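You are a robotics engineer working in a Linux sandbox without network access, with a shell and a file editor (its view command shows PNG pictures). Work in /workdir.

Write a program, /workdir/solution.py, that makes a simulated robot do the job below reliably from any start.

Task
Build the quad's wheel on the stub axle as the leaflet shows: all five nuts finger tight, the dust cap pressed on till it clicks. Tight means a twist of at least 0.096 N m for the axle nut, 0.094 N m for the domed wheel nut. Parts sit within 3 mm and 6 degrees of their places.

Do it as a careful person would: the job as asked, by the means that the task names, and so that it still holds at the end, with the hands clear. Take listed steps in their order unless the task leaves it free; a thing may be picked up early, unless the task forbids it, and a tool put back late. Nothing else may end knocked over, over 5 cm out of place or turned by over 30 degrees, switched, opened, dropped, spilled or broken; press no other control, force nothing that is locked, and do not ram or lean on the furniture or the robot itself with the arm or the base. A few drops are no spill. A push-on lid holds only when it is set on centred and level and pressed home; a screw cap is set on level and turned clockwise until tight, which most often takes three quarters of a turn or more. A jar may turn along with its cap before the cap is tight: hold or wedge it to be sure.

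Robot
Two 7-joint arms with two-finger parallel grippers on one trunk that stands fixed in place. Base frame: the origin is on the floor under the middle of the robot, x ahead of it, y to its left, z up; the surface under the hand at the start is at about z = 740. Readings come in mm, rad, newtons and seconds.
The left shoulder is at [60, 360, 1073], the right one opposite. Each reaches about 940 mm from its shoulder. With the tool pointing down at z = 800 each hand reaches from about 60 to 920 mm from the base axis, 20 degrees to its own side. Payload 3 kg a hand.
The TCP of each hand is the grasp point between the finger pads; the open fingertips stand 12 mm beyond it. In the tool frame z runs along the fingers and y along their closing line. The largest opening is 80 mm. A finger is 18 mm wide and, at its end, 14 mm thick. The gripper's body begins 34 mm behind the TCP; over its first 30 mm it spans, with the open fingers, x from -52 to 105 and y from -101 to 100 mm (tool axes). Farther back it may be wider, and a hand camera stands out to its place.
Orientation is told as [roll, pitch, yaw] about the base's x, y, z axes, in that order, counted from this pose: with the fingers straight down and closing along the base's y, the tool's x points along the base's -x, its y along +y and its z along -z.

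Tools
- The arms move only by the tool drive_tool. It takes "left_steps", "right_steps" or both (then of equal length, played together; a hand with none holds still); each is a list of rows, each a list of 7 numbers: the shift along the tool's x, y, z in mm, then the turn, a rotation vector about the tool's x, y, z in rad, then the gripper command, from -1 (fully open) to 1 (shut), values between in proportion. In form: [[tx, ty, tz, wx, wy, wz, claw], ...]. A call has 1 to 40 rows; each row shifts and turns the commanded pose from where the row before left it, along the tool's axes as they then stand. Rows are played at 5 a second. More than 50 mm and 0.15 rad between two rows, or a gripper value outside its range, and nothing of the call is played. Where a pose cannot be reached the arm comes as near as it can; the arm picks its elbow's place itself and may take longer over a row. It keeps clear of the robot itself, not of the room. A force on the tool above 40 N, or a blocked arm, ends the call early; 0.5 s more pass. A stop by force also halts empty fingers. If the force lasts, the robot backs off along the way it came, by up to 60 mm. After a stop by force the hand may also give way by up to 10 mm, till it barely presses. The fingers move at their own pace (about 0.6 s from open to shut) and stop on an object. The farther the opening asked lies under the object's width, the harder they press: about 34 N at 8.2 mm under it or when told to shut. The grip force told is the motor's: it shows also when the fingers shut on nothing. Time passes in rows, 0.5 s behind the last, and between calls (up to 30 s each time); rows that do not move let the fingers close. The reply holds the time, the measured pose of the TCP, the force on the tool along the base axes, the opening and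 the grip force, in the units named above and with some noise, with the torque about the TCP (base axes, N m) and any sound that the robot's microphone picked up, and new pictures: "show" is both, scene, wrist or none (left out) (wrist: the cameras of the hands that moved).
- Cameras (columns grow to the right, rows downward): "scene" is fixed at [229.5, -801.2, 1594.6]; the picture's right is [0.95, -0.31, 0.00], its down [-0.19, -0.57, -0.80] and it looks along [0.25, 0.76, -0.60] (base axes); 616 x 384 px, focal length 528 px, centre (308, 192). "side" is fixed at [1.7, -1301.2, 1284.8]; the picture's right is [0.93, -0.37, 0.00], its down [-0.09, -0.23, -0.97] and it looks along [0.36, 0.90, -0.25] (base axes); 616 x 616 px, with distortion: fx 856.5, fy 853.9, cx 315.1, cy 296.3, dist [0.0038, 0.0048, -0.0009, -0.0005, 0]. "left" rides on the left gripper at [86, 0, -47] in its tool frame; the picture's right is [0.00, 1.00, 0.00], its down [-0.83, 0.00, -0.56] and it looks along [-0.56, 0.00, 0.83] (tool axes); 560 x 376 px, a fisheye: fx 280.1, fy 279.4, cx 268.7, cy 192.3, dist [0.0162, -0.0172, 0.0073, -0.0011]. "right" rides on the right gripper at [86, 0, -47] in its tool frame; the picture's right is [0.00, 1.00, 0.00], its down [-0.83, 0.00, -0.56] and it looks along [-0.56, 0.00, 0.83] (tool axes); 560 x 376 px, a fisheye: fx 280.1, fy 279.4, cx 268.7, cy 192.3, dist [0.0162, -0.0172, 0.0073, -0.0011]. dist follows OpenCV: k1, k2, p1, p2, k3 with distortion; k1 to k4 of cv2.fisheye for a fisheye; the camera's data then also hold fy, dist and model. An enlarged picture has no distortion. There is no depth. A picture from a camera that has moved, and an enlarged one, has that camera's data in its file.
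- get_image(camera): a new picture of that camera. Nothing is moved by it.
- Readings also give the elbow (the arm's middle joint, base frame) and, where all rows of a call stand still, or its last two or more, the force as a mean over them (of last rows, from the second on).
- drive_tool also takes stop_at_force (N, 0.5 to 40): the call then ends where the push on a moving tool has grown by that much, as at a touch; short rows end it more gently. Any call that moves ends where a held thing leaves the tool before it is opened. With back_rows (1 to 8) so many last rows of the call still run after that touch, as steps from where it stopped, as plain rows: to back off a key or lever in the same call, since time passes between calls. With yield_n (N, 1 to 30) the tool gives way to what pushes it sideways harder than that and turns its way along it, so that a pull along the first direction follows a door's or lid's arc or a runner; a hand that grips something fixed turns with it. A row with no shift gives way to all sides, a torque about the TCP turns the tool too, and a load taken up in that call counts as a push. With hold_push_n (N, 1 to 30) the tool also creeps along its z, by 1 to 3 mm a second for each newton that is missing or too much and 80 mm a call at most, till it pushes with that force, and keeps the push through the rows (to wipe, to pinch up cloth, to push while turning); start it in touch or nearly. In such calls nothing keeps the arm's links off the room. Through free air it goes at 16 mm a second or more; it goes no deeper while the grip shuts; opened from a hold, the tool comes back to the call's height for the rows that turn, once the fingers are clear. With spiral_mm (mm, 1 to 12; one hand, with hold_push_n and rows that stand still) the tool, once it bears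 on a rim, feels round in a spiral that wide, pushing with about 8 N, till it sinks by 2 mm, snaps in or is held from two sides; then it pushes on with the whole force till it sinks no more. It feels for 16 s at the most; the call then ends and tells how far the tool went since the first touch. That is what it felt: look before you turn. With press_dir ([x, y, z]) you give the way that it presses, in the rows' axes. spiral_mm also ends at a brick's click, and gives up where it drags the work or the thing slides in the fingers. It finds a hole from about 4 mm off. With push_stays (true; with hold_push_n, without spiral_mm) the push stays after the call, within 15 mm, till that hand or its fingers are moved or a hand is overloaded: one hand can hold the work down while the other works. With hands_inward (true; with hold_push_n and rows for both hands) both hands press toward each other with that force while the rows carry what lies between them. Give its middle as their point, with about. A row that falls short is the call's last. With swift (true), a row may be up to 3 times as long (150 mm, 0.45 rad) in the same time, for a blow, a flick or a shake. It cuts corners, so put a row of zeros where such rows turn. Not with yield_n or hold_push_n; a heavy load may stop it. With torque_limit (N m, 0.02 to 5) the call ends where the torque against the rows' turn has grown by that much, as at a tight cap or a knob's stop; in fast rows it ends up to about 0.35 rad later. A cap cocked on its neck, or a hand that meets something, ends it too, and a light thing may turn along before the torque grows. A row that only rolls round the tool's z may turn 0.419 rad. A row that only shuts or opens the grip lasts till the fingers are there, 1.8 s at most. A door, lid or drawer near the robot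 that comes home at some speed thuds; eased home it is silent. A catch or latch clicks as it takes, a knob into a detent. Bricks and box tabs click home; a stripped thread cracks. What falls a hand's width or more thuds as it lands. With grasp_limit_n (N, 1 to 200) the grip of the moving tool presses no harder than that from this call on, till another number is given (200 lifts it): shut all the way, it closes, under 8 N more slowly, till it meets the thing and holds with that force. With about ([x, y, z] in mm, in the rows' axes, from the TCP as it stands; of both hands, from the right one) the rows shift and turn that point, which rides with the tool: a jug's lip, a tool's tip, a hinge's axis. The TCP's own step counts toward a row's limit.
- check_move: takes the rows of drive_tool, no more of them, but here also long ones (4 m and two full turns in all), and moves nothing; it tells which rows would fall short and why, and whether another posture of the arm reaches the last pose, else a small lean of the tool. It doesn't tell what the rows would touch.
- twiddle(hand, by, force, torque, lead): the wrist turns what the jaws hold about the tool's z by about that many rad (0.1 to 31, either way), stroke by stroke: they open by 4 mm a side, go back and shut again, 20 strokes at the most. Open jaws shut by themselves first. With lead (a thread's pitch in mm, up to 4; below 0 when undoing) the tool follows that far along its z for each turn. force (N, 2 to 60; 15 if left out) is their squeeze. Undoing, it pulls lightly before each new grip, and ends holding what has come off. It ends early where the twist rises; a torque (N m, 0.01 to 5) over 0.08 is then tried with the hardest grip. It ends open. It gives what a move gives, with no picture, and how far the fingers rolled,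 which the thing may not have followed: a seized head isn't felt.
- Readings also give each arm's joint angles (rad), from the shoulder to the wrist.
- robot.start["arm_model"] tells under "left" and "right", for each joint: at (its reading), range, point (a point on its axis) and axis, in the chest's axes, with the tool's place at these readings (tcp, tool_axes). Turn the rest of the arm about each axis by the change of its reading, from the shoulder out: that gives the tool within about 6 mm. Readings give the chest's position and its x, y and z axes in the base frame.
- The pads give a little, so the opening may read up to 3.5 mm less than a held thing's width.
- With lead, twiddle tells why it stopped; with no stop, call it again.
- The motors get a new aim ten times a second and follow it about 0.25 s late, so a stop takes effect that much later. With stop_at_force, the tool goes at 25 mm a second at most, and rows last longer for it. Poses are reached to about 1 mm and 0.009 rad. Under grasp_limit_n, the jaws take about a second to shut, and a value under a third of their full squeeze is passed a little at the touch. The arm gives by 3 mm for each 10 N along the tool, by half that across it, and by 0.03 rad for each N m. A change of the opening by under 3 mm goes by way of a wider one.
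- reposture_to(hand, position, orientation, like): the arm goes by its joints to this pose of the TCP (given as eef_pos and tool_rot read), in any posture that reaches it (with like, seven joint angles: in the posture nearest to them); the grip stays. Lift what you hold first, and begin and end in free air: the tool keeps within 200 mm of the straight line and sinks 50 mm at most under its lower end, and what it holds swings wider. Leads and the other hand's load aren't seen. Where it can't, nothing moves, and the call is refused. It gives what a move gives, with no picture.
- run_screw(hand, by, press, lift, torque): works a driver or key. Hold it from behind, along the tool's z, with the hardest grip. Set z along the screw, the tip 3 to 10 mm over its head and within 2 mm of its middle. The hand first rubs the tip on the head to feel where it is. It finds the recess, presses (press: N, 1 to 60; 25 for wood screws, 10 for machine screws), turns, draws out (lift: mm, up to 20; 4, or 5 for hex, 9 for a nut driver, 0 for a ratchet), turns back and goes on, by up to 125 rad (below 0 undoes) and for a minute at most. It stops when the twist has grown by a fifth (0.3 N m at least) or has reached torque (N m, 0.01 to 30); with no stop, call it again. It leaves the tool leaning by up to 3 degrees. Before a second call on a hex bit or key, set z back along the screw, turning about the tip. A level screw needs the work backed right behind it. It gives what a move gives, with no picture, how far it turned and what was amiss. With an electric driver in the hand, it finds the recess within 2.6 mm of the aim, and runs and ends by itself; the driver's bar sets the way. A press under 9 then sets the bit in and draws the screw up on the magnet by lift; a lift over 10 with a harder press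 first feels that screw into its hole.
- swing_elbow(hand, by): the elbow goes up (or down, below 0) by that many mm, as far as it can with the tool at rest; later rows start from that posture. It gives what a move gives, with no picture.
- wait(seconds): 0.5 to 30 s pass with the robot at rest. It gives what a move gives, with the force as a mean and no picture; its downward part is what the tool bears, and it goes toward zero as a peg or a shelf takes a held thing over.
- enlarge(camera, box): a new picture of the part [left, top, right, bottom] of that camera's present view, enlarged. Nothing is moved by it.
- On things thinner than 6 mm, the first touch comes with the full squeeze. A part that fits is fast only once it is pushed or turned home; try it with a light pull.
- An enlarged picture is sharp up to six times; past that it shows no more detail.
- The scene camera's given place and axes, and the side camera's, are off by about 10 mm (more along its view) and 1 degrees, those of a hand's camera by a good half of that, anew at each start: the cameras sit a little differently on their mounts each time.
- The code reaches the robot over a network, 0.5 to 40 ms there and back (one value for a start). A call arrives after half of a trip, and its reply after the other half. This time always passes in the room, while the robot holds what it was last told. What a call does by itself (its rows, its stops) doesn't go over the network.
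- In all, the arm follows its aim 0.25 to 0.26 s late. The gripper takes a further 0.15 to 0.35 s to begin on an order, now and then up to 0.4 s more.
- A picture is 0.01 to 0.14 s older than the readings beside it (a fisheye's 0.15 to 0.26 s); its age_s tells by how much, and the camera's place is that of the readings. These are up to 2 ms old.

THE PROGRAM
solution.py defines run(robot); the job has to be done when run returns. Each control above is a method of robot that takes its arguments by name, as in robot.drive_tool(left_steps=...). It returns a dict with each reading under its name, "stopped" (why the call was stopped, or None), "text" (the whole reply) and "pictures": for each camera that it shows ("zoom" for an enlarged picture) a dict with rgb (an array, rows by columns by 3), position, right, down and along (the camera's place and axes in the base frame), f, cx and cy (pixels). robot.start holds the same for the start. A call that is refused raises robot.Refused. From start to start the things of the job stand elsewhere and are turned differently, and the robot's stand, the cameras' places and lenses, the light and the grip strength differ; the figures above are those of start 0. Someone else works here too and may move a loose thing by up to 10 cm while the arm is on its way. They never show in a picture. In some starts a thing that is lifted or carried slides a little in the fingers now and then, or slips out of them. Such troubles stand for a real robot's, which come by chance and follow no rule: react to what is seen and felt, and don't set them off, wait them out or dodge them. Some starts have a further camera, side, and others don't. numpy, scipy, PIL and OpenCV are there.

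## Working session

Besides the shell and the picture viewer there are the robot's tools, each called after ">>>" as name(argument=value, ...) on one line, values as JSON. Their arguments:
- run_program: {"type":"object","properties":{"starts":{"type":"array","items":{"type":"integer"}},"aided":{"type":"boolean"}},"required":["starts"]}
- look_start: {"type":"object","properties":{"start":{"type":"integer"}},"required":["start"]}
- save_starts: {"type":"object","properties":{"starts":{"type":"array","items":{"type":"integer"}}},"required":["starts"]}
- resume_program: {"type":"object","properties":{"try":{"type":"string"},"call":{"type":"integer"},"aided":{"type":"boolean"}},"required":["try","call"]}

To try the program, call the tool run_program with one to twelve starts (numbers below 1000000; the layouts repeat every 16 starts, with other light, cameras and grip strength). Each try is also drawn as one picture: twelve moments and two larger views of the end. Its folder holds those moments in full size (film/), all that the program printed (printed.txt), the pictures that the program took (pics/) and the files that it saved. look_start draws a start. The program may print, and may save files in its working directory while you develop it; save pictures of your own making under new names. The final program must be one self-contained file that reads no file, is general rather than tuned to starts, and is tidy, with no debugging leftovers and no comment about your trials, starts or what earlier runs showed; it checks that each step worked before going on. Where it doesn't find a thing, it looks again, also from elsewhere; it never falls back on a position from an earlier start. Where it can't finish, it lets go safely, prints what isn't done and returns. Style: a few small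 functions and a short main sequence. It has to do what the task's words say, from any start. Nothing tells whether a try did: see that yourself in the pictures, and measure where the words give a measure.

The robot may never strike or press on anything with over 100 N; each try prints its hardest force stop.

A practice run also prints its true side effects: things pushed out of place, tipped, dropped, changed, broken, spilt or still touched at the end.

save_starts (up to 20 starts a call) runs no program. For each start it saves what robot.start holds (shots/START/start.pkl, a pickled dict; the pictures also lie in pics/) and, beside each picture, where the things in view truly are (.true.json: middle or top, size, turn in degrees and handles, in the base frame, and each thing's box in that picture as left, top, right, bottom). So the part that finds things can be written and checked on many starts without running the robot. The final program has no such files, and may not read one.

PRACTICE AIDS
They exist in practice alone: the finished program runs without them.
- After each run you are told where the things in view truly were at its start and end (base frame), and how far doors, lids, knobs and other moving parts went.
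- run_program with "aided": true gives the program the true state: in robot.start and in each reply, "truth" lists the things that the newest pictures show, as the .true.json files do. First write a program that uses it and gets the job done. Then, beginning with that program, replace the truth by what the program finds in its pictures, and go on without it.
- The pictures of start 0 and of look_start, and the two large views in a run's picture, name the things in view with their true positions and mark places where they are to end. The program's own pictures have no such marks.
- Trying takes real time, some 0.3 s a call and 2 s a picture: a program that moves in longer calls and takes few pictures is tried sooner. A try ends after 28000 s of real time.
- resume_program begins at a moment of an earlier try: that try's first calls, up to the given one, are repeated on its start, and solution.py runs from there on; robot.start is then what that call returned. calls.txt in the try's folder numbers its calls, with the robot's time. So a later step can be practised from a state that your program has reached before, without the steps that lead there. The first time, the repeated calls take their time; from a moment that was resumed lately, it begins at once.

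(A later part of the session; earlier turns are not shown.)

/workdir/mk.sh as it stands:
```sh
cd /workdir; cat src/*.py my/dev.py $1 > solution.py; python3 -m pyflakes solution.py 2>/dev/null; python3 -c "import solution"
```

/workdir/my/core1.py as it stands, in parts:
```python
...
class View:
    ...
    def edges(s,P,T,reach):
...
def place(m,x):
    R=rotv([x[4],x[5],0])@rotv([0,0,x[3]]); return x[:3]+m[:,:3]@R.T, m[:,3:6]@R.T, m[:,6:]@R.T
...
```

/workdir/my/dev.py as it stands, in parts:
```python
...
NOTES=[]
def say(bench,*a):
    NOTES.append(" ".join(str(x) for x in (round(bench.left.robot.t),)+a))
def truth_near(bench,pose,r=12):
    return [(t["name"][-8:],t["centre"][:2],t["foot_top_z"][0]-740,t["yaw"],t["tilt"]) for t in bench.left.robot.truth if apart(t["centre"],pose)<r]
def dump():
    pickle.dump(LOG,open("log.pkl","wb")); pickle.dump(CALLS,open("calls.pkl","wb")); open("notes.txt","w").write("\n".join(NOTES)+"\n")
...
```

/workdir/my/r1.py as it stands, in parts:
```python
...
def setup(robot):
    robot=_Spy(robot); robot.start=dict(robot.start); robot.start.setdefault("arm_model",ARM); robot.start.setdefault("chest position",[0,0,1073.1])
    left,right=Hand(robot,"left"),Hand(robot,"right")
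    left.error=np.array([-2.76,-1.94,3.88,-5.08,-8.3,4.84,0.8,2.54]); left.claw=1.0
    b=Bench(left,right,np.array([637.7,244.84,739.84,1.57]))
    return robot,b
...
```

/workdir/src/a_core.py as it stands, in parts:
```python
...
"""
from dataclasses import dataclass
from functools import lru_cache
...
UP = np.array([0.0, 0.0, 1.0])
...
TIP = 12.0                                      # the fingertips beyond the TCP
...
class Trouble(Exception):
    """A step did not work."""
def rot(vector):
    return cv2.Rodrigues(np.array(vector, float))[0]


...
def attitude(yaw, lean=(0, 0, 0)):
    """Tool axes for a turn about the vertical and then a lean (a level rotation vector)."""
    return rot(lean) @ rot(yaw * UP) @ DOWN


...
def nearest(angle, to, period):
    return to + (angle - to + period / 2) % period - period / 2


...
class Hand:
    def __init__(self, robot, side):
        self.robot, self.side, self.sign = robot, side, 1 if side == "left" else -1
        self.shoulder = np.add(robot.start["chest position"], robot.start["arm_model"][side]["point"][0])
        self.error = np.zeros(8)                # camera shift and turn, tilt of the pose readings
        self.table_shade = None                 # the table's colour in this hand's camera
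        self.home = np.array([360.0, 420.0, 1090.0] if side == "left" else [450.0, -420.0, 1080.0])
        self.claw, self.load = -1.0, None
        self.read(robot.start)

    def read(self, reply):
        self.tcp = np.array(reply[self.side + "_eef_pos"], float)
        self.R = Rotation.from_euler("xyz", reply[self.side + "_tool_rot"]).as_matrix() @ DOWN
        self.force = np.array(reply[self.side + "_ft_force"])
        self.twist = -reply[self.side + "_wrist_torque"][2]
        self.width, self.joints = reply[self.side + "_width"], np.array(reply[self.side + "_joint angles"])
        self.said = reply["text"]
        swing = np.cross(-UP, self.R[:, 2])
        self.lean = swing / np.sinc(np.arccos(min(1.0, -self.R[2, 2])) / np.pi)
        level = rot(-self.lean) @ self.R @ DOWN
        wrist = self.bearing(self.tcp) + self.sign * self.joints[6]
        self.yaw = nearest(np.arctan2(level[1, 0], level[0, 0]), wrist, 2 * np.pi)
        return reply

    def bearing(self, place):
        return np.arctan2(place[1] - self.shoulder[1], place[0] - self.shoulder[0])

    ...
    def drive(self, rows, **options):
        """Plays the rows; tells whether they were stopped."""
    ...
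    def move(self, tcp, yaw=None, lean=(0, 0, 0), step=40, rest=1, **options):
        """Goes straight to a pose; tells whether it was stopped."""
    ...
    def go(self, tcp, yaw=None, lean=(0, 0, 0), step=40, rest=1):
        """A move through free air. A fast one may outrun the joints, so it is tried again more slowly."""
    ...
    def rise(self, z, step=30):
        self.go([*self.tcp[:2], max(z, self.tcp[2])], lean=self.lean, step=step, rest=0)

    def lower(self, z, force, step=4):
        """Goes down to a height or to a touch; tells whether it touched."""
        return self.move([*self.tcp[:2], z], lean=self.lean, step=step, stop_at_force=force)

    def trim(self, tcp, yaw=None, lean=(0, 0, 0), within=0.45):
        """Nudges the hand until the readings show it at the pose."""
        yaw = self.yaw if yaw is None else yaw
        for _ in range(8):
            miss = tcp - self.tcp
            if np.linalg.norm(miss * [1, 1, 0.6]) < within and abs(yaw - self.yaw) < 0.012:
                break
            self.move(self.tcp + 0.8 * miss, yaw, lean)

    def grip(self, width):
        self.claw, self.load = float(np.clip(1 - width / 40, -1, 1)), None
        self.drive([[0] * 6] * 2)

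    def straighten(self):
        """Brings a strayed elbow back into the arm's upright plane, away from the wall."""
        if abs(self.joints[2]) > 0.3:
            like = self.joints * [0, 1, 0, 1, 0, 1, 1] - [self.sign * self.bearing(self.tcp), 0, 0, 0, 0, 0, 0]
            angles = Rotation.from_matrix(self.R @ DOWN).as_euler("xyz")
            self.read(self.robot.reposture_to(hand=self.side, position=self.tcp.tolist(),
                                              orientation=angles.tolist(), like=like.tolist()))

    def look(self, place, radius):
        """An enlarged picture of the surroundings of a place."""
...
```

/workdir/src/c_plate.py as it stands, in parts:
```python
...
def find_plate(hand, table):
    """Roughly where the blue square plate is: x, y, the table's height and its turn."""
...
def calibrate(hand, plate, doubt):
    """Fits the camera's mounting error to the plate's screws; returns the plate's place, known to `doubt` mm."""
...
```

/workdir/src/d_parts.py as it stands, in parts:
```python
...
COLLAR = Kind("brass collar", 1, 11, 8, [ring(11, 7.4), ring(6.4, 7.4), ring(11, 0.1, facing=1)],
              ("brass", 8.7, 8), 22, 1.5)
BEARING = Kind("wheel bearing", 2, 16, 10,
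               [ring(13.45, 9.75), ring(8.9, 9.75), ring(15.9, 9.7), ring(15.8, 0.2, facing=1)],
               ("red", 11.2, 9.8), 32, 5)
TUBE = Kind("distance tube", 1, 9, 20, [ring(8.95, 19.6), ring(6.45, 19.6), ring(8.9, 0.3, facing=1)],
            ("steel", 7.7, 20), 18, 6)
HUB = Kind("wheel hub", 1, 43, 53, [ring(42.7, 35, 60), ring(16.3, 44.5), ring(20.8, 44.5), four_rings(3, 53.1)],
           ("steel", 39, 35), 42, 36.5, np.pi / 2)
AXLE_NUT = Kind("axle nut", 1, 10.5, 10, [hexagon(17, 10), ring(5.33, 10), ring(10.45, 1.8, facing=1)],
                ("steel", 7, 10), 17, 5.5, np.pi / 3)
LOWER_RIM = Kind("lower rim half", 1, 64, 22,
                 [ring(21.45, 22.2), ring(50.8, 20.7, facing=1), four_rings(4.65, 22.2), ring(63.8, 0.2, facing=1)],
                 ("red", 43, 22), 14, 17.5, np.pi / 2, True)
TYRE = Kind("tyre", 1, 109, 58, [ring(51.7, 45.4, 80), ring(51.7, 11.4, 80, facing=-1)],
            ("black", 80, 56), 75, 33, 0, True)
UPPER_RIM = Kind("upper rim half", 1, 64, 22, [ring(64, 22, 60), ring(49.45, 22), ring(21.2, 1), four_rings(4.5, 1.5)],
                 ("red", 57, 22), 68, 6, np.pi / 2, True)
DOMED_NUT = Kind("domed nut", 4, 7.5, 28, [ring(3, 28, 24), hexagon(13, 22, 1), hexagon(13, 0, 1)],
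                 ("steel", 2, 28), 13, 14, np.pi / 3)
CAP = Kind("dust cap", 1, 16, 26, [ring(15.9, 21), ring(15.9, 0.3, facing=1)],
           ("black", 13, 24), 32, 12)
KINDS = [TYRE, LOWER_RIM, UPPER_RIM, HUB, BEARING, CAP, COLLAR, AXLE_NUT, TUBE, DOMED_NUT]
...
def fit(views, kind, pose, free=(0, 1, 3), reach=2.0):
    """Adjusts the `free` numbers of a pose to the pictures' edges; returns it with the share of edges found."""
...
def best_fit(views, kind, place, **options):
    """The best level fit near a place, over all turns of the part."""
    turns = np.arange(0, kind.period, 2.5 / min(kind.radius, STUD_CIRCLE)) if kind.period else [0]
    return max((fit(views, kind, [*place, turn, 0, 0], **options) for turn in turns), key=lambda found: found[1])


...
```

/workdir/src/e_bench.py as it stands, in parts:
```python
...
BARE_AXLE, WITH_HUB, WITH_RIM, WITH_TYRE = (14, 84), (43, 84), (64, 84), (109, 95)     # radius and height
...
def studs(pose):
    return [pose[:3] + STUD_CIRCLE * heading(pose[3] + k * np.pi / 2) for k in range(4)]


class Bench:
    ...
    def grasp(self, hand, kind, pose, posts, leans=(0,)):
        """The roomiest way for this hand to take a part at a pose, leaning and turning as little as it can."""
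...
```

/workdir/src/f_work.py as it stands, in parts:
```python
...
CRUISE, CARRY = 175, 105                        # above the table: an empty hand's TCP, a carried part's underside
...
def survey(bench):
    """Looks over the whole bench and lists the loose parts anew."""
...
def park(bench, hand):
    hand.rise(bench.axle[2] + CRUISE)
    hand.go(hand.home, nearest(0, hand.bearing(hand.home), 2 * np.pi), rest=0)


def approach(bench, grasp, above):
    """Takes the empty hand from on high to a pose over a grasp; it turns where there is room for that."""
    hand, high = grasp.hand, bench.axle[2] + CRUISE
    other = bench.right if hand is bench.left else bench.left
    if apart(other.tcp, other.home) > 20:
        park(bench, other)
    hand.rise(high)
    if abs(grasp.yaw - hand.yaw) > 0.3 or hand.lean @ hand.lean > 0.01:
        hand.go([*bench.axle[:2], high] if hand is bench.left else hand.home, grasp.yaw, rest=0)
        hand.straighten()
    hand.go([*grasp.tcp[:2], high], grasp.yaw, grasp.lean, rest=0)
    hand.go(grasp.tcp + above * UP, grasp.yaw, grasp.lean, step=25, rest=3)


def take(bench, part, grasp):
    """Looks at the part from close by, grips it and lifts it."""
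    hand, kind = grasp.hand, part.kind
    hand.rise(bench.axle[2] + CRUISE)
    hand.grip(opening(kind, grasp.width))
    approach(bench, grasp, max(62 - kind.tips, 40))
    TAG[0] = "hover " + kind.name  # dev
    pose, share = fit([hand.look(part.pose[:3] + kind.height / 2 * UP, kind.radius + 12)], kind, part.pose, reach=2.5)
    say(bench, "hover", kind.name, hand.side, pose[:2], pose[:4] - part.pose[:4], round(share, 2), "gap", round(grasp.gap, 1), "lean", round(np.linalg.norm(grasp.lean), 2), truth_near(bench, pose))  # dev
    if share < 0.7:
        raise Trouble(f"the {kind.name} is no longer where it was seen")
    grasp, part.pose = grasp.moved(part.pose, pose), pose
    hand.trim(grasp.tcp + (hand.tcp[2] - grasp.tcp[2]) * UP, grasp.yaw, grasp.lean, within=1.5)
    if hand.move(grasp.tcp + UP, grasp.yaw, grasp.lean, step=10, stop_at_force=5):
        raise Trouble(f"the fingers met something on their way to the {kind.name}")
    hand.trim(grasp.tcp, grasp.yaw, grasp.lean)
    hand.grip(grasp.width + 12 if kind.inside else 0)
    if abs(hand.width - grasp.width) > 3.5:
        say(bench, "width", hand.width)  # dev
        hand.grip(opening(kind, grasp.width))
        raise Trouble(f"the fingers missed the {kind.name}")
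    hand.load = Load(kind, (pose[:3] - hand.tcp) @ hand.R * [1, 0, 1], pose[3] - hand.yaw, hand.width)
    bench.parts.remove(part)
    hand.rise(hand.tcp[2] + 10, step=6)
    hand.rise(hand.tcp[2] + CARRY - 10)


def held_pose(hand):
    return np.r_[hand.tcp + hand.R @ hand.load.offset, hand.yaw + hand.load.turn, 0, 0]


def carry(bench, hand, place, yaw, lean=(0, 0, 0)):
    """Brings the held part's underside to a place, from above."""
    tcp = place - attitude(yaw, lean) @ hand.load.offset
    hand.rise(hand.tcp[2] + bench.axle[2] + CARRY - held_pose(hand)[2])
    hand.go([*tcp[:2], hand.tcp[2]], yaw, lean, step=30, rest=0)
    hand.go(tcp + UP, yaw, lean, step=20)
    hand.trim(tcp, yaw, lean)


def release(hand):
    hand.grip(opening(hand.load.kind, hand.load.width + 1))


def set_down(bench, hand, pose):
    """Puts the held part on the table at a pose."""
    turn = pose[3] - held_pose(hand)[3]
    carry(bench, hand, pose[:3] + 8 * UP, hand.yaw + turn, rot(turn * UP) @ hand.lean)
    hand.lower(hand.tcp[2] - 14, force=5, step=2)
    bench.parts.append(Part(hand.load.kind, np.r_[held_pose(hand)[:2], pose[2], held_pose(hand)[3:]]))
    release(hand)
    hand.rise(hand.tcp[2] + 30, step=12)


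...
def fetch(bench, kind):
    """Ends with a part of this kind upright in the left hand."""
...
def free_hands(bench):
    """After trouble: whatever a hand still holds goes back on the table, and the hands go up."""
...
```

```bash
cd /workdir; python3 - <<'E'
p='src/a_core.py'; s=open(p).read()
s=s.replace('''        self.twist = -reply[self.side + "_wrist_torque"][2]
''','''        self.twist = reply[self.side + "_wrist_torque"][2]      # what resists a clockwise turn, in N m
''')
a=s.index('    def lower(self'); b=s.index('    def trim(self')
s=s[:a]+'''    def lower(self, tcp, force, lean=(0, 0, 0), step=4):
        """Goes down to a place in short stages that keep it in line; tells whether a touch ended it."""
        yaw = self.yaw
        return any(self.move([*tcp[:2], z], yaw, lean, step, rest=0, stop_at_force=force)
                   for z in np.arange(tcp[2], self.tcp[2] - 1, 14)[::-1])

    def roll(self, yaw, **options):
        """Rolls the upright hand quickly to a yaw; tells whether it was stopped."""
        count = int(abs(self.yaw - yaw) / 0.41) + 1
        return self.drive([[0, 0, 0, 0, 0, (self.yaw - yaw) / count]] * count, **options)

'''+s[b:]
s=s.replace('[450.0, -420.0, 1080.0]','[330.0, -400.0, 1090.0]')
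open(p,'w').write(s)

p='src/f_work.py'; s=open(p).read()
s=s.replace('''        hand.go([*bench.axle[:2], high] if hand is bench.left else hand.home, grasp.yaw, rest=0)
        hand.straighten()
''','''        station = [*bench.axle[:2], high] if hand is bench.left else hand.home
        hand.go(station, hand.yaw + hand.bearing(station) - hand.bearing(hand.tcp), rest=0)
        hand.straighten()
        hand.roll(grasp.yaw + hand.bearing(station) - hand.bearing(grasp.tcp))
''')
s=s.replace('''    hand.trim(grasp.tcp + (hand.tcp[2] - grasp.tcp[2]) * UP, grasp.yaw, grasp.lean, within=1.5)
    if hand.move(grasp.tcp + UP, grasp.yaw, grasp.lean, step=10, stop_at_force=5):
''','''    hand.go([*grasp.tcp[:2], bench.axle[2] + TIP + max(kind.height + 6, 34)], grasp.yaw, grasp.lean, step=12, rest=0)
    if hand.lower(grasp.tcp + UP, 5, grasp.lean):
''')
a=s.index('def carry('); b=s.index('def release(')
s=s[:a]+'''def carry(bench, hand, place, yaw, lean=(0, 0, 0)):
    """Brings the held part's underside to a place, from above; returns the TCP that this takes."""
    tcp = place - attitude(yaw, lean) @ hand.load.offset
    hand.rise(hand.tcp[2] + bench.axle[2] + CARRY - held_pose(hand)[2])
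    hand.go([*tcp[:2], hand.tcp[2]], hand.yaw + hand.bearing(tcp) - hand.bearing(hand.tcp), lean, step=30, rest=0)
    hand.go([*tcp[:2], hand.tcp[2]], yaw, lean, rest=0)
    hand.go(tcp + UP, yaw, lean, step=20)
    hand.trim(tcp, yaw, lean)
    return tcp


'''+s[b:]
s=s.replace('''    carry(bench, hand, pose[:3] + 8 * UP, hand.yaw + turn, rot(turn * UP) @ hand.lean)
    hand.lower(hand.tcp[2] - 14, force=5, step=2)
''','''    lean = rot(turn * UP) @ hand.lean
    hand.lower(carry(bench, hand, pose[:3] + 8 * UP, hand.yaw + turn, lean) - 13 * UP, 5, lean, step=2)
''')
open(p,'w').write(s)
E
cat > src/g_build.py <<'E'

# ---------------------------------------------------------------- building the wheel

ENTRY = 87                                      # a part's underside just over the axle's tip
STROKE = 5 * np.pi / 3                          # five flats of a nut: nearly all that the wrist can roll
TIGHT = 0.24                                    # N m; well over what is asked, for the readings are noisy
HUB_TOP = replace(HUB, edges=HUB.edges[1:])     # what still shows of the hub under the rims


def look_at_wheel(bench, height, radius):
    """Two pictures, from either side, of what is on the axle at this height."""
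    hand, views = bench.left, []
    hand.rise(bench.axle[2] + 135, step=15)
    for side in (-1, 1):
        hand.go(bench.axle + 150 * UP + hand.R @ [-25, 55 * side, 0], rest=3)
        TAG[0] = f"wheel {height}"  # dev
        views.append(hand.look(bench.axle + height * UP, radius))
    return views


def inspect(bench, views, kind, pose):
    found, share = best_fit(views, kind, pose[:3], free=(0, 1, 2, 3))
    say(bench, "inspect", kind.name, found[:3] - pose[:3], round(share, 2), truth_near(bench, pose, 5)[-3:])  # dev
    return found


def bring(bench, place, yaw):
    """Holds the fetched part upright at a place over the wheel; returns the TCP that this takes."""
    hand, load = bench.left, bench.left.load
    tcp = carry(bench, hand, place, yaw)
    TAG[0] = "held " + load.kind.name  # dev
    pose, share = fit([hand.look(place + load.kind.height / 2 * UP, min(load.kind.radius, 70) + 12)], load.kind, held_pose(hand))
    say(bench, "held", load.kind.name, (pose[:3] - held_pose(hand)[:3]) @ hand.R, round(pose[3] - held_pose(hand)[3], 2), round(share, 2), "w", hand.width, truth_near(bench, pose, 5)[-1:])  # dev
    return tcp


def easy_yaw(hand, place, turn=None):
    """A yaw near the present one that leaves the wrist room; with `turn`, one a quarter turn or so from that."""
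    yaw = np.clip(hand.yaw - hand.bearing(hand.tcp), -2.6, 1.0) + hand.bearing(place)
    return yaw if turn is None else nearest(turn, yaw, np.pi / 2)


def sink(bench, tcp, depth):
    """Lowers the held part till its underside is at that height, feeling round where it catches on an edge."""
    hand = bench.left
    end = np.r_[tcp[:2], hand.tcp[2] - held_pose(hand)[2] + bench.axle[2] + depth]
    for feel in (True, True, False):
        hand.lower(end - UP, 6)
        say(bench, "sink", hand.tcp - end, hand.force)  # dev
        if hand.tcp[2] < end[2] + 2:
            return
        if feel:
            hand.drive([[0] * 6] * 2, hold_push_n=6, spiral_mm=3)
            say(bench, "spiral", hand.tcp - end, hand.force, CALLS[-1][-1][:170])  # dev
    raise Trouble(f"the {hand.load.kind.name} did not go down")


def slide_on(bench, kind, seat, depth):
    fetch(bench, kind)
    sink(bench, bring(bench, bench.axle + ENTRY * UP, easy_yaw(bench.left, bench.axle)), depth)
    release(bench.left)
    bench.due[kind] -= 1
    return inspect(bench, look_at_wheel(bench, seat + kind.height, kind.radius + 12), kind, bench.axle + seat * UP)


def find_hub(bench):
    views = look_at_wheel(bench, 75, 55)
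    bench.hub = inspect(bench, views, HUB_TOP, bench.axle + 28 * UP)
    return views


def lay_on(bench, kind, seat, depth):
    hand = bench.left
    fetch(bench, kind)
    turn = bench.hub[3] + (np.pi / 4 if kind is TYRE else -hand.load.turn)
    sink(bench, bring(bench, np.r_[bench.hub[:2], bench.axle[2] + ENTRY], easy_yaw(hand, bench.hub, turn)), depth)
    hand.grip(10.5) if kind is LOWER_RIM else release(hand)
    bench.due[kind] -= 1
    views = look_at_wheel(bench, 70, 75)
    bench.hub = inspect(bench, views, HUB_TOP, bench.axle + 28 * UP)
    inspect(bench, views, kind, np.r_[bench.hub[:2], bench.axle[2] + seat])


def start_nut(bench, kind, place, start):
    """Sets a nut on its thread and turns it till a light pull shows that it has caught."""
    hand, first = bench.left, bench.left.bearing(place) + 1.85
    fetch(bench, kind)
    tcp = bring(bench, np.r_[place[:2], bench.axle[2] + ENTRY], first)
    for _ in range(3):
        sink(bench, tcp, start)
        hand.roll(first - STROKE, hold_push_n=3, torque_limit=0.1)
        say(bench, "first", held_pose(hand)[2] - bench.axle[2], hand.yaw - first, hand.force, CALLS[-1][-1][:170])  # dev
        if hand.move(hand.tcp + 4 * UP, step=1, stop_at_force=3):
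            say(bench, "caught", held_pose(hand)[2] - bench.axle[2], hand.force)  # dev
            return
        hand.roll(first)
    raise Trouble(f"the {kind.name} did not catch its thread")


def regrip(hand, kind, tcp, yaw, squeeze):
    hand.grip(kind.width + 6.5)
    hand.roll(yaw)
    hand.trim(tcp, yaw, within=0.7)
    hand.grip(kind.width - squeeze)
    if abs(hand.width - kind.width) > 3:
        raise Trouble(f"the fingers missed the {kind.name}")


def tighten(hand):
    """Turns on in small steps till the wrist feels the twist of a tight nut; tells whether it came."""
    T = []  # dev
    for _ in range(24):
        hand.drive([[0, 0, 0, 0, 0, 0.03], [0] * 6])
        T.append(hand.twist)  # dev
        if hand.twist > TIGHT:
            NOTES.append(f"   twists {T} w {hand.width}")  # dev
            return True
    NOTES.append(f"   twists {T} w {hand.width}")  # dev
    return False


def run_down(bench, kind, place, lowest):
    """Turns a started nut down in strokes with a light grip, then tight; the fingertips stay above `lowest`."""
    hand, first = bench.left, bench.left.bearing(place) + 1.85
    tips = hand.tcp[2] - TIP - bench.axle[2]
    for _ in range(14):
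        tips = max(tips - 1.4, lowest)
        tcp = np.r_[place[:2], bench.axle[2] + tips + TIP]
        regrip(hand, kind, tcp, first, 3)
        stopped = hand.roll(first - STROKE, torque_limit=0.07)
        say(bench, "stroke", hand.tcp - tcp, round(tips, 1), round(hand.yaw - first, 2), hand.width, hand.twist, hand.force, CALLS[-1][-1][:70])  # dev
        if stopped:
            regrip(hand, kind, tcp, nearest(hand.yaw, first - 2, np.pi / 3), kind.width)
            if tighten(hand):
                return hand.grip(kind.width + 6.5)
    raise Trouble(f"the {kind.name} did not come tight")


def screw_on(bench, kind, place, start, seat, lowest):
    start_nut(bench, kind, place, start)
    bench.due[kind] -= 1
    run_down(bench, kind, place, lowest)
    inspect(bench, find_hub(bench), kind, np.r_[place[:2], bench.axle[2] + seat])


def press_cap(bench):
    hand = bench.left
    fetch(bench, CAP)
    tcp = bring(bench, np.r_[bench.hub[:2], bench.axle[2] + ENTRY], easy_yaw(hand, bench.hub, bench.hub[3] + np.pi / 4))
    hand.lower(tcp - 30 * UP, 6)
    say(bench, "cap down", held_pose(hand)[:3] - bench.axle, hand.force, CALLS[-1][-1])
    hand.drive([[0] * 6] * 2, hold_push_n=6, spiral_mm=3)
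    say(bench, "cap spiral", held_pose(hand)[:3] - bench.axle, hand.force, CALLS[-1][-1])
    release(hand)
    inspect(bench, look_at_wheel(bench, 85, 40), CAP, np.r_[bench.hub[:2], bench.axle[2] + 71])
    hand.grip(0)
    hand.go(np.r_[bench.hub[:2], bench.axle[2] + 105 + TIP])
    hand.lower(hand.tcp - 20 * UP, 5)
    for _ in range(14):
        hand.drive([[0, 0, 1, 0, 0, 0], [0] * 6, [0] * 6])
        say(bench, "press", hand.tcp - bench.axle - TIP * UP, hand.force, CALLS[-1][-1])
        if hand.force[2] > 32:
            break
    hand.rise(hand.tcp[2] + 20)
    hand.grip(80)
    inspect(bench, look_at_wheel(bench, 85, 40), CAP, np.r_[bench.hub[:2], bench.axle[2] + 68])


def attempt(bench, step, *what):
    for tries_left in (2, 1, 0):
        try:
            return step(bench, *what)
        except Trouble as trouble:
            say(bench, "TROUBLE", trouble, CALLS[-1][-1])  # dev
            free_hands(bench)
            if not tries_left:
                raise
            survey(bench)


def run(robot):
    left, right = Hand(robot, "left"), Hand(robot, "right")
    right.go(right.home, 0)
    TAG[0] = "cal"  # dev
    plate = calibrate(left, find_plate(left, 740), 10)
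    bench = Bench(left, right, plate)
    park(bench, left)
    TAG[0] = "calR"  # dev
    calibrate(right, plate, 0.1)
    park(bench, right)
    survey(bench)
    attempt(bench, slide_on, COLLAR, 20, 42)
    attempt(bench, slide_on, BEARING, 28, 42)
    attempt(bench, slide_on, TUBE, 38, 38)
    attempt(bench, clear_wheel_room)
    attempt(bench, slide_on, HUB, 28, 28)
    bench.wheel = WITH_HUB
    attempt(bench, slide_on, BEARING, 58, 68)
    attempt(bench, screw_on, AXLE_NUT, bench.axle, 78, 68, 74.2)
    attempt(bench, lay_on, LOWER_RIM, 43, 60.5)
    bench.wheel = WITH_RIM
    attempt(bench, lay_on, TYRE, 36, 36)
    bench.wheel = WITH_TYRE
    attempt(bench, lay_on, UPPER_RIM, 65, 65)
    finish(bench, bench.hub[3], (0, 2, 1, 3))


def finish(bench, turn, order):
    for k in order:
        bench.hub[3] = turn = nearest(bench.hub[3], turn, np.pi / 2)
        attempt(bench, screw_on, DOMED_NUT, studs(bench.hub)[k], 78.5, 67, 88.7)
    attempt(bench, press_cap)
    park(bench, bench.left)
E
sed -i 's/^from dataclasses import dataclass$/from dataclasses import dataclass, replace/' src/a_core.py
python3 - <<'E'
import pickle
L=pickle.load(open('/workdir/runs/018_start0/log.pkl','rb')); print(L[-1]['shade'],[e['shade'] for e in L if e['side']=='right'][-1])
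C=pickle.load(open('/workdir/runs/018_start0/calls.pkl','rb'))
print(len(C))
E
sed -n 418,447p runs/018_start0/calls.txt | tr '\n' ';'
```

```text
[4.472798  4.6789465 4.6020412] [4.557638 4.747624 4.666048]
382
418 861.2 s drive_tool;419 862.1 s drive_tool;420 863.0 s drive_tool;421 863.0 s enlarge;422 865.5 s drive_tool;423 867.4 s drive_tool;424 868.3 s drive_tool;425 869.8 s drive_tool;426 869.8 s enlarge;427 871.5 s drive_tool;428 871.5 s enlarge;429 872.7 s drive_tool;430 874.0 s drive_tool;431 874.7 s drive_tool;432 876.4 s drive_tool;433 878.6 s drive_tool;434 880.5 s drive_tool;435 880.5 s enlarge;436 881.4 s drive_tool;437 884.1 s drive_tool;438 885.0 s drive_tool;439 886.3 s drive_tool;440 887.3 s drive_tool;441 888.6 s drive_tool;442 889.3 s drive_tool;443 892.0 s drive_tool;444 892.9 s drive_tool;445 893.8 s drive_tool;446 893.8 s enlarge;447 896.4 s drive_tool;
```

```bash
cd /workdir; python3 - <<'E'
s=open('my/r1.py').read()
a=s.index('def roll(')
open('my/rs.py','w').write(s[:a])
E
cat my/rs.py > my/r2.py; cat >> my/r2.py <<'E'
def run(robot):
    robot,b=setup(robot); hand=b.left; hand.claw=1-hand.width/40
    hand.table_shade=np.array([4.472798,4.6789465,4.6020412]); b.right.home=b.right.tcp
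    for k in KINDS:
        if k not in (DOMED_NUT,CAP): b.due[k]=0
    b.wheel=WITH_TYRE
    try:
        survey(b); find_hub(b)
        finish(b,b.hub[3],(0,2,1,3))
    finally:
        dump()
E
sh mk.sh my/r2.py
```

```text
(no output)
```

>>> resume_program(try="018_start0", call=427, aided=true)

```text
start 0: the program ran to its end; ended at 1526 s after 515 calls; force stops 0; side effects: none; picture: runs/021_start0/film.png
truly, at the start (base frame, mm): brass collar middle [431.0, 367.0, 744.0], turned 159.0 degrees; distance tube middle [490.0, 541.0, 750.0], turned -158.0 degrees; wheel bearing middle [492.0, 210.0, 745.0], turned -63.0 degrees; wheel bearing middle [528.0, 333.0, 745.0], turned 34.0 degrees; wheel hub middle [741.0, -82.0, 766.0], turned 13.0 degrees; red rim half middle [722.0, 75.0, 751.0], turned -69.0 degrees; red rim half middle [534.0, 95.0, 751.0], turned 162.0 degrees; knobbly tyre middle [678.0, 509.0, 769.0], turned -23.0 degrees; axle nut middle [734.0, 197.0, 745.0], turned -86.0 degrees; domed wheel nut middle [454.0, -18.0, 754.0], turned -3.0 degrees; domed wheel nut middle [519.0, -107.0, 754.0], turned 13.0 degrees; domed wheel nut middle [449.0, -57.0, 754.0], turned -112.0 degrees; domed wheel nut middle [612.0, -50.0, 754.0], turned 119.0 degrees; black dust cap middle [758.0, 278.0, 753.0], turned -7.0 degrees; copper-wound armature middle [698.0, -187.0, 809.0], turned -90.0 degrees; brass brush holder middle [521.0, -162.0, 747.0], turned 5.0 degrees
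truly, at the end (base frame, mm): brass collar middle [638.0, 245.0, 764.0], turned -93.0 degrees; wheel bearing middle [638.0, 245.0, 803.0], turned 174.0 degrees; wheel hub middle [638.0, 245.0, 794.0], turned -67.0 degrees; red rim half middle [722.0, 75.0, 751.0], turned -69.0 degrees; red rim half middle [535.0, 94.0, 751.0], turned 161.0 degrees; knobbly tyre middle [678.0, 509.0, 769.0], turned -23.0 degrees; axle nut middle [638.0, 245.0, 813.0], turned -122.0 degrees; domed wheel nut middle [650.0, 275.0, 822.0], turned 23.0 degrees; domed wheel nut middle [668.0, 232.0, 822.0], turned 106.0 degrees; domed wheel nut middle [607.0, 257.0, 822.0], turned -13.0 degrees; domed wheel nut middle [625.0, 214.0, 822.0], turned -106.0 degrees; black dust cap middle [638.0, 245.0, 822.0], turned -48.0 degrees; motor bearing middle [458.0, -397.0, 745.0], turned -90.0 degrees; motor bearing middle [458.0, -332.0, 745.0], turned -90.0 degrees; black spacer middle [458.0, -522.0, 744.0], turned -90.0 degrees; black spacer middle [458.0, -572.0, 744.0], turned -90.0 degrees
```

```bash
cd /workdir; cut -c1-260 runs/021_start0/notes.txt | awk 'NR<45 || !/stroke/ || /stopped/'
```

```text
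854 survey: missing []
867 inspect wheel hub [-0.3   0.18 -0.7 ] 0.93 [(' bearing', [638.0, 245.0], 58.0, -156.0, 0), ('heel hub', [638.0, 245.0], 28.0, -21.0, 0), ('axle nut', [638.0, 245.0], 68.0, -122.0, 0)]
877 hover domed nut left [ 519.03 -106.96] [0.69 0.34 0.   0.08] 0.88 gap 32.0 lean 0.0 [('heel nut', [519.0, -107.0], 0.0, 13.0, 0)]
902 held domed nut [ 0.55  0.4  -0.  ] -0.02 1.0 w 12.3 [('heel nut', [668.0, 258.0], 87.0, -172.0, 1)]
903 sink [ 0.42  0.82 -0.2 ] [-0.4 -0.1  0.1]
908 first 73.90024061553663 -5.242959544633335 [ 0.7 -0.9  2. ] 
909 caught 74.39989727837053 [-0.2  1.4 -1.4]
926 stroke [ 0.52 -0.39  0.16] 88.7 -5.23 12.8 -0.02 [ 0.2 -0.7  0.6] 
936 stroke [ 0.02  0.51 -0.44] 88.7 -5.24 12.8 0.01 [0.3 0.6 0.6] 
947 stroke [ 0.02  0.51 -0.24] 88.7 -5.25 12.6 -0.01 [-0.5 -1.1 -0.9] 
957 stroke [ 0.32 -0.49 -0.04] 88.7 -5.25 12.7 0.0 [-1.6 -0.8 -0.5] 
968 stroke [-0.78 -0.19 -0.04] 88.7 -5.24 12.4 0.02 [-0.4 -0.2  0. ] 
979 stroke [ 0.62  0.31 -0.74] 88.7 -5.24 12.7 -0.04 [-1.5 -1.4  0.6] 
987 stroke [-0.08 -0.09 -0.44] 88.7 -1.5 12.5 0.0 [ 0.1 -0.7  0.3] stopped in row 6 (left hand): the torque grew by the amount asked; the
   twists [0.01, 0.0, 0.04, 0.07, 0.09, 0.15, 0.12, 0.16, 0.13, 0.17, 0.2, 0.21, 0.23, 0.27] w 12.4
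1009 inspect wheel hub [-0.32  0.12 -0.59] 0.84 [(' bearing', [638.0, 245.0], 58.0, -153.0, 0), ('heel hub', [638.0, 245.0], 28.0, -32.0, 0), ('axle nut', [638.0, 245.0], 68.0, -122.0, 0)]
1009 inspect domed nut [ 0.37 -0.82  0.82] 0.32 []
1019 hover domed nut left [449.27 -57.47] [1.32 0.16 0.   0.  ] 0.94 gap 21.6 lean 0.0 [('heel nut', [449.0, -57.0], 0.0, -112.0, 0)]
1037 held domed nut [-0.04  0.33  0.  ] 0.01 0.94 w 12.3 [('heel nut', [605.0, 238.0], 87.0, 64.0, 0)]
1038 sink [ 0.19  0.12 -0.2 ] [0.1 0.2 0.5]
1042 first 73.9001031071275 -5.247575070801944 [-1.1  0.9  4.4] 
1044 caught 73.99998538776526 [-0.5  1.2  0.6]
1055 stroke [-0.3  -0.01 -0.54] 88.7 -5.24 12.7 0.0 [ 0.5 -0.5  0.4] 
1068 stroke [-0.    0.59  0.16] 88.7 -5.25 12.8 -0.02 [0.8 0.1 0.3] 
1077 stroke [-0.2   0.59 -0.34] 88.7 -5.25 12.6 0.0 [ 2.  -0.1  0.2] 
1086 stroke [ 0.8   0.29 -0.14] 88.7 -5.25 12.8 0.01 [-0.5  0.8 -0.2] 
1095 stroke [ 0.4  -1.01 -0.94] 88.7 -5.24 12.7 0.03 [2.9 0.7 0.3] 
1104 stroke [ 0.3  -0.41 -0.54] 88.7 -5.24 12.7 -0.02 [ 1.6 -0.2  0.4] 
1113 stroke [-0.    0.99 -0.14] 88.7 -1.66 12.5 -0.05 [ 0.  -0.1 -0.4] stopped in row 6 (left hand): the torque grew by the amount asked; the
   twists [0.03, 0.06, 0.1, 0.05, 0.13, 0.12, 0.12, 0.21, 0.24, 0.28] w 12.2
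1132 inspect wheel hub [ 0.01 -0.09 -0.83] 0.77 [(' bearing', [638.0, 245.0], 58.0, -161.0, 0), ('heel hub', [638.0, 245.0], 28.0, -41.0, 0), ('axle nut', [638.0, 245.0], 68.0, -122.0, 0)]
1132 inspect domed nut [ 0.19 -0.24 -0.51] 0.31 [('heel nut', [605.0, 242.0], 68.0, 14.0, 0)]
1143 hover domed nut left [453.39 -17.73] [ 0.32  0.29  0.   -0.02] 0.96 gap 28.1 lean 0.0 [('heel nut', [454.0, -18.0], 0.0, -3.0, 0)]
1164 held domed nut [-0.02  0.21  0.  ] -0.0 0.9 w 12.4 [('heel nut', [635.0, 278.0], 86.0, 68.0, 0)]
1165 sink [ 0.24  0.02 -0.3 ] [0.  0.8 0.1]
1169 first 73.99975951041279 -5.240302111192063 [-0.5 -0.2  3.2] 
1171 caught 74.2998986675392 [ 0.6 -0.6 -2.5]
1181 stroke [-0.03 -0.18 -0.94] 88.7 -5.24 13.1 -0.03 [-0.7 -0.4  0.3] 
1192 stroke [ 0.57  0.62 -0.14] 88.7 -5.24 12.7 0.05 [-0.5 -1.2  0.5] 
1202 stroke [ 0.57 -0.18  0.06] 88.7 -5.23 12.6 0.01 [ 0.  -1.1 -0.5] 
1216 stroke [-0.73 -0.88 -1.14] 88.7 -5.24 12.7 0.03 [-0.1 -0.4  0.2] 
1225 stroke [ 0.47 -0.88 -0.14] 88.7 -5.24 12.8 0.01 [0.5 0.1 0. ] 
1238 stroke [-0.73  1.12 -0.14] 88.7 -5.25 12.5 0.0 [ 0.6 -1.5 -0.5] 
1246 stroke [-0.33 -0.28 -0.04] 88.7 -1.3 12.9 -0.05 [-0.2 -1.1  0.2] stopped in row 5 (left hand): the torque grew by the amount asked; the
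   twists [0.09, 0.06, 0.05, 0.06, 0.09, 0.06, 0.0, 0.06, 0.07, 0.15, 0.1, 0.11, 0.06, 0.03, 0.08, 0.06, 0.08, 0.1, 0.1, 0.12, 0.08, 0.08, 0.1, 0.07] w 10.5
1278 stroke [0.77 0.12 0.66] 88.7 -0.35 12.6 0.05 [ 1.1 -2.4  0. ] stopped in row 3 (left hand): the torque grew by the amount asked; the
   twists [0.05, 0.17, 0.12, 0.11, 0.18, 0.23, 0.12, 0.27] w 12.3
1298 inspect wheel hub [ 0.33  0.26 -1.01] 0.69 [(' bearing', [638.0, 245.0], 58.0, -173.0, 0), ('heel hub', [638.0, 245.0], 28.0, -52.0, 0), ('axle nut', [638.0, 245.0], 68.0, -122.0, 0)]
1298 inspect domed nut [0.38 0.12 0.81] 0.32 []
1308 hover domed nut left [611.93 -50.16] [ 0.85  0.3   0.   -0.03] 0.88 gap 12.3 lean 0.0 [('heel nut', [612.0, -50.0], 0.0, 119.0, 0)]
1329 held domed nut [ 0.14  0.42 -0.  ] 0.0 0.94 w 12.6 [('heel nut', [634.0, 212.0], 87.0, -58.0, 0)]
1330 sink [ 0.4  -0.67 -0.9 ] [-0.2 -0.5 -0.3]
1334 first 73.89955917597615 -5.238656177197091 [0.1 0.3 2.7] 
1336 caught 74.39881521238033 [-0.4  1.  -0.9]
1408 stroke [-1.3  -0.12 -0.34] 88.7 -1.6 12.8 -0.03 [ 0.6 -0.4  1.2] stopped in row 6 (left hand): the torque grew by the amount asked; the
   twists [0.02, 0.03, 0.07, 0.11, 0.1, 0.04, 0.08, 0.1, 0.11, 0.13, 0.11, 0.07, 0.07, 0.09, 0.08, 0.09, 0.04, 0.02, 0.06, 0.06, 0.1, 0.06, 0.12, 0.16] w 10.4
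1441 stroke [-2.    0.48 -0.54] 88.7 -0.66 12.5 -0.01 [-1.6  0.3  0.5] stopped in row 3 (left hand): the torque grew by the amount asked; the
   twists [0.05, 0.11, 0.15, 0.15, 0.14, 0.22, 0.28] w 12.3
1459 inspect wheel hub [ 0.38  0.92 -1.05] 0.66 [(' bearing', [638.0, 245.0], 58.0, 175.0, 0), ('heel hub', [638.0, 246.0], 28.0, -65.0, 0), ('axle nut', [638.0, 245.0], 68.0, -122.0, 0)]
1459 inspect domed nut [-1.05  0.47  0.45] 0.26 []
1466 hover dust cap left [793.   353.84] [-0.35  0.58  0.    0.  ] 0.91 gap 11.0 lean 0.0 [('dust cap', [794.0, 353.0], 0.0, -1.0, 0)]
1482 held dust cap [-1.47  0.23  0.01] 0.0 0.87 w 31.0 [('dust cap', [638.0, 245.0], 87.0, -49.0, 0)]
1485 cap down [ 0.63  1.16 68.8 ] [-0.3 -0.2  0.1] stopped in row 3 (left hand): the force on the tool changed by as much as was asked; the commanded pose now lies on the row's line, as far along as the tool got
1491 cap spiral [-1.59  0.2  69.2 ] [0.9 0.1 0.1] the left tool went since the first touch: [-2.3, -1.4, 0.2] | stopped in row 2 (left hand): it sank and bears again, or is held from two sides; the commanded pose is now the measured one
1497 inspect dust cap [-0.68 -0.86 -1.58] 0.82 [('heel hub', [638.0, 245.0], 28.0, -67.0, 0), ('axle nut', [638.0, 245.0], 68.0, -122.0, 0), ('dust cap', [637.0, 244.0], 69.0, -48.0, 0)]
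1502 press [ 1.    2.16 95.66] [-1.3  0.6  2.9] 
1503 press [ 1.1   2.16 95.66] [-1.   0.8  4.4] 
1504 press [ 1.3   2.06 95.66] [-1.5  0.3  6. ] 
1506 press [ 1.    2.16 95.56] [-1.6  0.1  9.5] 
1507 press [ 1.3   1.86 95.86] [-2.9 -0.2 10.3] 
1508 press [ 1.    1.86 95.76] [-2.2  0.6 11.2] 
1509 press [ 0.9   2.06 95.76] [ 0.   0.  11.5] 
1510 press [ 1.1   2.06 95.76] [-2.5  0.3 14.1] 
1511 press [ 1.    2.06 95.76] [-1.1 -0.1 16.4] 
1512 press [ 1.    2.06 95.76] [-1.7  0.8 16.9] 
1513 press [ 1.6   1.86 95.86] [-4.1  0.8 19.5] 
1514 press [ 1.5   1.86 95.86] [-4.3  1.1 21.5] 
1515 press [ 1.6   1.86 95.86] [-4.2  0.9 23. ] 
1516 press [ 1.9   1.76 95.86] [-3.9  1.4 25.9] 
1523 inspect dust cap [-0.16 -0.92  0.75] 0.89 [('heel hub', [638.0, 245.0], 28.0, -67.0, 0), ('axle nut', [638.0, 245.0], 68.0, -122.0, 0), ('dust cap', [638.0, 245.0], 69.0, -48.0, 0)]
```

```bash
cd /workdir; cat > my/cc.py <<'E'
import pickle,sys,numpy as np
np.set_printoptions(precision=1,suppress=True,linewidth=200)
C=pickle.load(open(f'/workdir/runs/{sys.argv[1]}/calls.pkl','rb')); t0,t1=float(sys.argv[2]),float(sys.argv[3]); st=int(sys.argv[4]) if len(sys.argv)>4 else 1
for i,(k,a,tag,r,ex) in enumerate(C):
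    if t0<=r['t']<=t1 and i%st==0:
        side='right' if 'right_steps' in a or a.get('hand')=='right' else 'left'
        s=a.get(side+'_steps'); o={x:y for x,y in a.items() if 'steps' not in x}
        print(f"{r['t']:.1f}",side[0],(s[0],s[1][:6],round(s[1][6]/s[0],2)) if s else k,o or '',np.array(r[side+'_eef_pos'])-[0,0,752],np.round(r[side+'_tool_rot'],2).tolist(),'w',r[side+'_width'],'g',r[side+'_gripper_force'],'F',r[side+'_ft_force'],'T',r[side+'_wrist_torque'][2],ex[:110])
E
python3 my/cc.py 021_start0 1245 1256; python3 my/cc.py 021_start0 1256 1272 4; python3 my/cc.py 021_start0 1407 1417;  python3 my/cc.py 021_start0 986 993; grep -il "click\|sound" runs/021_start0/*.txt; python3 - <<'E'
import pickle
C=pickle.load(open('/workdir/runs/021_start0/calls.pkl','rb'))
print({k for c in C for k in c[3]})
print({c[4][:40] for c in C})
E
```

```text
1245.6 l (13, [0.0, 0.0, 0.0, 0.0, 0.0, 5.23], 0.75) {'torque_limit': 0.07} [635.2 277.4  88.5] [0.0, -0.0, 0.41] w 12.9 g 11.7 F [-0.2, -1.1, 0.2] T -0.05 stopped in row 5 (left hand): the torque grew by the amount asked; the commanded pose is now the measured one
1246.9 l (2, [0.0, 0.0, 0.0, 0.0, 0.0, 0.0], 0.51)  [635.4 277.4  88.5] [0.0, -0.0, 0.4] w 19.6 g 0.0 F [0.1, 0.1, -0.5] T 0.01 
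1248.0 l (3, [0.0, 0.0, 0.0, 0.0, 0.0, 1.04], 0.51)  [635.6 277.7  89.1] [0.0, 0.0, -0.65] w 19.6 g 0.1 F [0.6, -0.6, 0.0] T 0.02 
1249.3 l (2, [0.0, 0.0, 0.0, 0.0, 0.0, 0.0], 1.0)  [635.7 278.1  90. ] [0.0, 0.0, -0.64] w 11.1 g 34.1 F [0.5, 1.5, 1.3] T 0.0 
1250.2 l (2, [0.0, 0.0, 0.0, 0.0, 0.0, 0.03], 1.0)  [635.5 278.2  90.2] [0.01, -0.0, -0.67] w 11.0 g 33.8 F [1.5, 0.9, 0.2] T 0.09 
1251.1 l (2, [0.0, 0.0, 0.0, 0.0, 0.0, 0.03], 1.0)  [636.2 277.9  90.1] [0.0, 0.0, -0.69] w 10.5 g 34.1 F [1.8, 2.6, 2.2] T 0.06 
1252.0 l (2, [0.0, 0.0, 0.0, 0.0, 0.0, 0.03], 1.0)  [635.8 278.5  90.1] [0.01, 0.0, -0.73] w 10.5 g 34.1 F [2.2, 1.7, 2.9] T 0.05 
1253.0 l (2, [0.0, 0.0, 0.0, 0.0, 0.0, 0.03], 1.0)  [636.6 278.2  90.1] [0.0, 0.0, -0.76] w 10.8 g 33.8 F [1.2, 2.8, 5.5] T 0.06 
1253.8 l (2, [0.0, 0.0, 0.0, 0.0, 0.0, 0.03], 1.0)  [637.  278.   90.2] [0.0, 0.0, -0.78] w 10.8 g 33.4 F [1.5, 1.8, 5.2] T 0.09 
1254.8 l (2, [0.0, 0.0, 0.0, 0.0, 0.0, 0.03], 1.0)  [636.9 277.9  90.3] [0.01, 0.0, -0.82] w 10.8 g 34.1 F [0.7, 3.3, 4.2] T 0.06 
1255.7 l (2, [0.0, 0.0, 0.0, 0.0, 0.0, 0.03], 1.0)  [636.7 278.1  90.4] [0.0, 0.0, -0.85] w 10.7 g 34.4 F [1.3, 3.3, 5.1] T 0.0 
1256.6 l (2, [0.0, 0.0, 0.0, 0.0, 0.0, 0.03], 1.0)  [636.7 278.3  90.4] [0.01, 0.0, -0.87] w 10.7 g 33.9 F [2.2, 2.7, 4.5] T 0.06 
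1260.2 l (2, [0.0, 0.0, 0.0, 0.0, 0.0, 0.03], 1.0)  [637.2 278.7  90.7] [0.0, 0.0, -0.99] w 10.4 g 33.7 F [3.5, 2.8, 5.1] T 0.11 
1263.8 l (2, [0.0, 0.0, 0.0, 0.0, 0.0, 0.03], 1.0)  [637.  279.1  90.9] [0.0, 0.0, -1.11] w 10.6 g 34.3 F [2.1, 2.3, 5.4] T 0.06 
1267.4 l (2, [0.0, 0.0, 0.0, 0.0, 0.0, 0.03], 1.0)  [636.2 279.   91.1] [0.0, 0.0, -1.24] w 10.4 g 33.7 F [2.9, 2.6, 4.5] T 0.12 
1271.0 l (2, [0.0, 0.0, 0.0, 0.0, 0.0, 0.03], 1.0)  [636.1 278.7  91.7] [0.0, 0.0, -1.36] w 10.5 g 34.0 F [2.9, 2.5, 7.5] T 0.07 
1407.9 l (13, [0.0, 0.0, 0.0, 0.0, 0.0, 5.24], 0.75) {'torque_limit': 0.07} [632.9 212.2  88.2] [0.0, 0.0, 0.0] w 12.8 g 11.9 F [0.6, -0.4, 1.2] T -0.03 stopped in row 6 (left hand): the torque grew by the amount asked; the commanded pose is now the measured one
1409.2 l (2, [0.0, 0.0, 0.0, 0.0, 0.0, 0.0], 0.51)  [632.8 212.2  88.2] [0.0, 0.01, -0.0] w 19.3 g 0.1 F [-0.2, -0.4, -0.6] T 0.0 
1409.9 l (1, [0.0, 0.0, 0.0, 0.0, 0.0, -0.01], 0.51)  [632.8 212.2  88.2] [0.0, 0.01, 0.0] w 19.3 g 0.0 F [0.1, -0.2, -0.4] T 0.01 
1410.8 l (2, [-1.12, 0.1, -0.28, 0.0, -0.01, 0.0], 0.51)  [634.1 212.7  89.3] [-0.01, 0.0, 0.0] w 19.3 g 0.2 F [0.6, 0.3, -0.2] T 0.01 
1412.1 l (2, [0.0, 0.0, 0.0, 0.0, 0.0, 0.0], 1.0)  [634.1 212.6  89.3] [-0.0, 0.0, 0.0] w 12.0 g 34.3 F [0.0, 0.0, 0.2] T 0.0 
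1413.0 l (2, [0.0, 0.0, 0.0, 0.0, 0.0, 0.03], 1.0)  [633.9 212.6  89.2] [-0.0, 0.0, -0.03] w 12.0 g 33.8 F [-0.8, -0.5, 3.0] T 0.02 
1413.9 l (2, [0.0, 0.0, 0.0, 0.0, 0.0, 0.03], 1.0)  [633.4 212.5  89.2] [0.0, 0.0, -0.06] w 12.0 g 34.3 F [-1.5, 1.5, 3.0] T 0.03 
1414.8 l (2, [0.0, 0.0, 0.0, 0.0, 0.0, 0.03], 1.0)  [633.5 212.4  89.3] [0.0, 0.0, -0.08] w 12.0 g 33.4 F [-2.9, 0.5, 2.7] T 0.07 
1415.7 l (2, [0.0, 0.0, 0.0, 0.0, 0.0, 0.03], 1.0)  [632.7 212.6  89.1] [0.0, -0.0, -0.12] w 12.0 g 34.7 F [-3.6, -0.2, 3.6] T 0.11 
1416.6 l (2, [0.0, 0.0, 0.0, 0.0, 0.0, 0.03], 1.0)  [632.8 212.4  89.1] [0.0, 0.0, -0.15] w 12.0 g 34.1 F [-3.8, 0.7, 3.7] T 0.1 
986.7 l (13, [0.0, 0.0, 0.0, 0.0, 0.0, 5.23], 0.75) {'torque_limit': 0.07} [667.4 258.5  88.1] [0.0, 0.0, 0.18] w 12.5 g 11.7 F [0.1, -0.7, 0.3] T 0.0 stopped in row 6 (left hand): the torque grew by the amount asked; the commanded pose is now the measured one
987.8 l (2, [0.0, 0.0, 0.0, 0.0, 0.0, 0.0], 0.51)  [667.8 258.3  89.1] [0.0, 0.0, 0.18] w 19.7 g 0.1 F [0.6, 0.5, 0.6] T -0.02 
988.5 l (1, [0.0, 0.0, 0.0, 0.0, 0.0, -0.01], 0.51)  [667.8 258.3  89. ] [0.0, 0.01, 0.18] w 19.7 g 0.0 F [-0.3, -0.3, 0.1] T -0.03 
989.8 l (2, [0.0, 0.0, 0.0, 0.0, 0.0, 0.0], 1.0)  [667.7 258.4  89. ] [0.0, 0.01, 0.18] w 12.1 g 34.0 F [0.4, 0.2, -0.1] T -0.01 
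990.7 l (2, [0.0, 0.0, 0.0, 0.0, 0.0, 0.03], 1.0)  [667.9 258.2  89. ] [0.0, 0.0, 0.16] w 12.1 g 33.9 F [0.8, -0.7, 0.1] T 0.01 
991.6 l (2, [0.0, 0.0, 0.0, 0.0, 0.0, 0.03], 1.0)  [668.1 257.8  88.9] [-0.0, 0.0, 0.13] w 12.1 g 34.1 F [1.3, -0.6, 2.1] T 0.0 
992.5 l (2, [0.0, 0.0, 0.0, 0.0, 0.0, 0.03], 1.0)  [668.2 257.6  89. ] [0.0, 0.0, 0.09] w 12.1 g 33.4 F [0.2, -2.4, 0.1] T 0.04 
{'truth', 'right_width', 'right_wrist_torque', 'stopped in row 6 (left hand)', 'the left tool went since the first touch', 'right_mean force', 'left_gripper_force', 'right_ft_force', 'stopped in row 5 (left hand)', 'chest axes', 't', 'left_elbow', 'stopped in row 3 (left hand)', 'left_joint angles', 'chest position', 'left_tool_rot', 'right_eef_pos', 'right_gripper_force', 'left_width', 'right_elbow', 'left_eef_pos', 'stopped', 'stopped in row 4 (left hand)', 'heard', 'right_joint angles', 'left_mean force', 'left_ft_force', 'left_wrist_torque', 'stopped in row 2 (left hand)', "left joints allow a turn about the tool's z of", 'right_tool_rot'}
{'', 'stopped in row 3 (left hand): the force ', 'stopped in row 4 (left hand): the force ', 'stopped in row 6 (left hand): the torque', 'heard: snap | stopped in row 3 (left han', 'stopped in row 3 (left hand): the torque', 'stopped in row 6 (left hand): the force ', 'stopped in row 5 (left hand): the torque', 'stopped in row 5 (left hand): the force ', 'the left tool went since the first touch'}
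```

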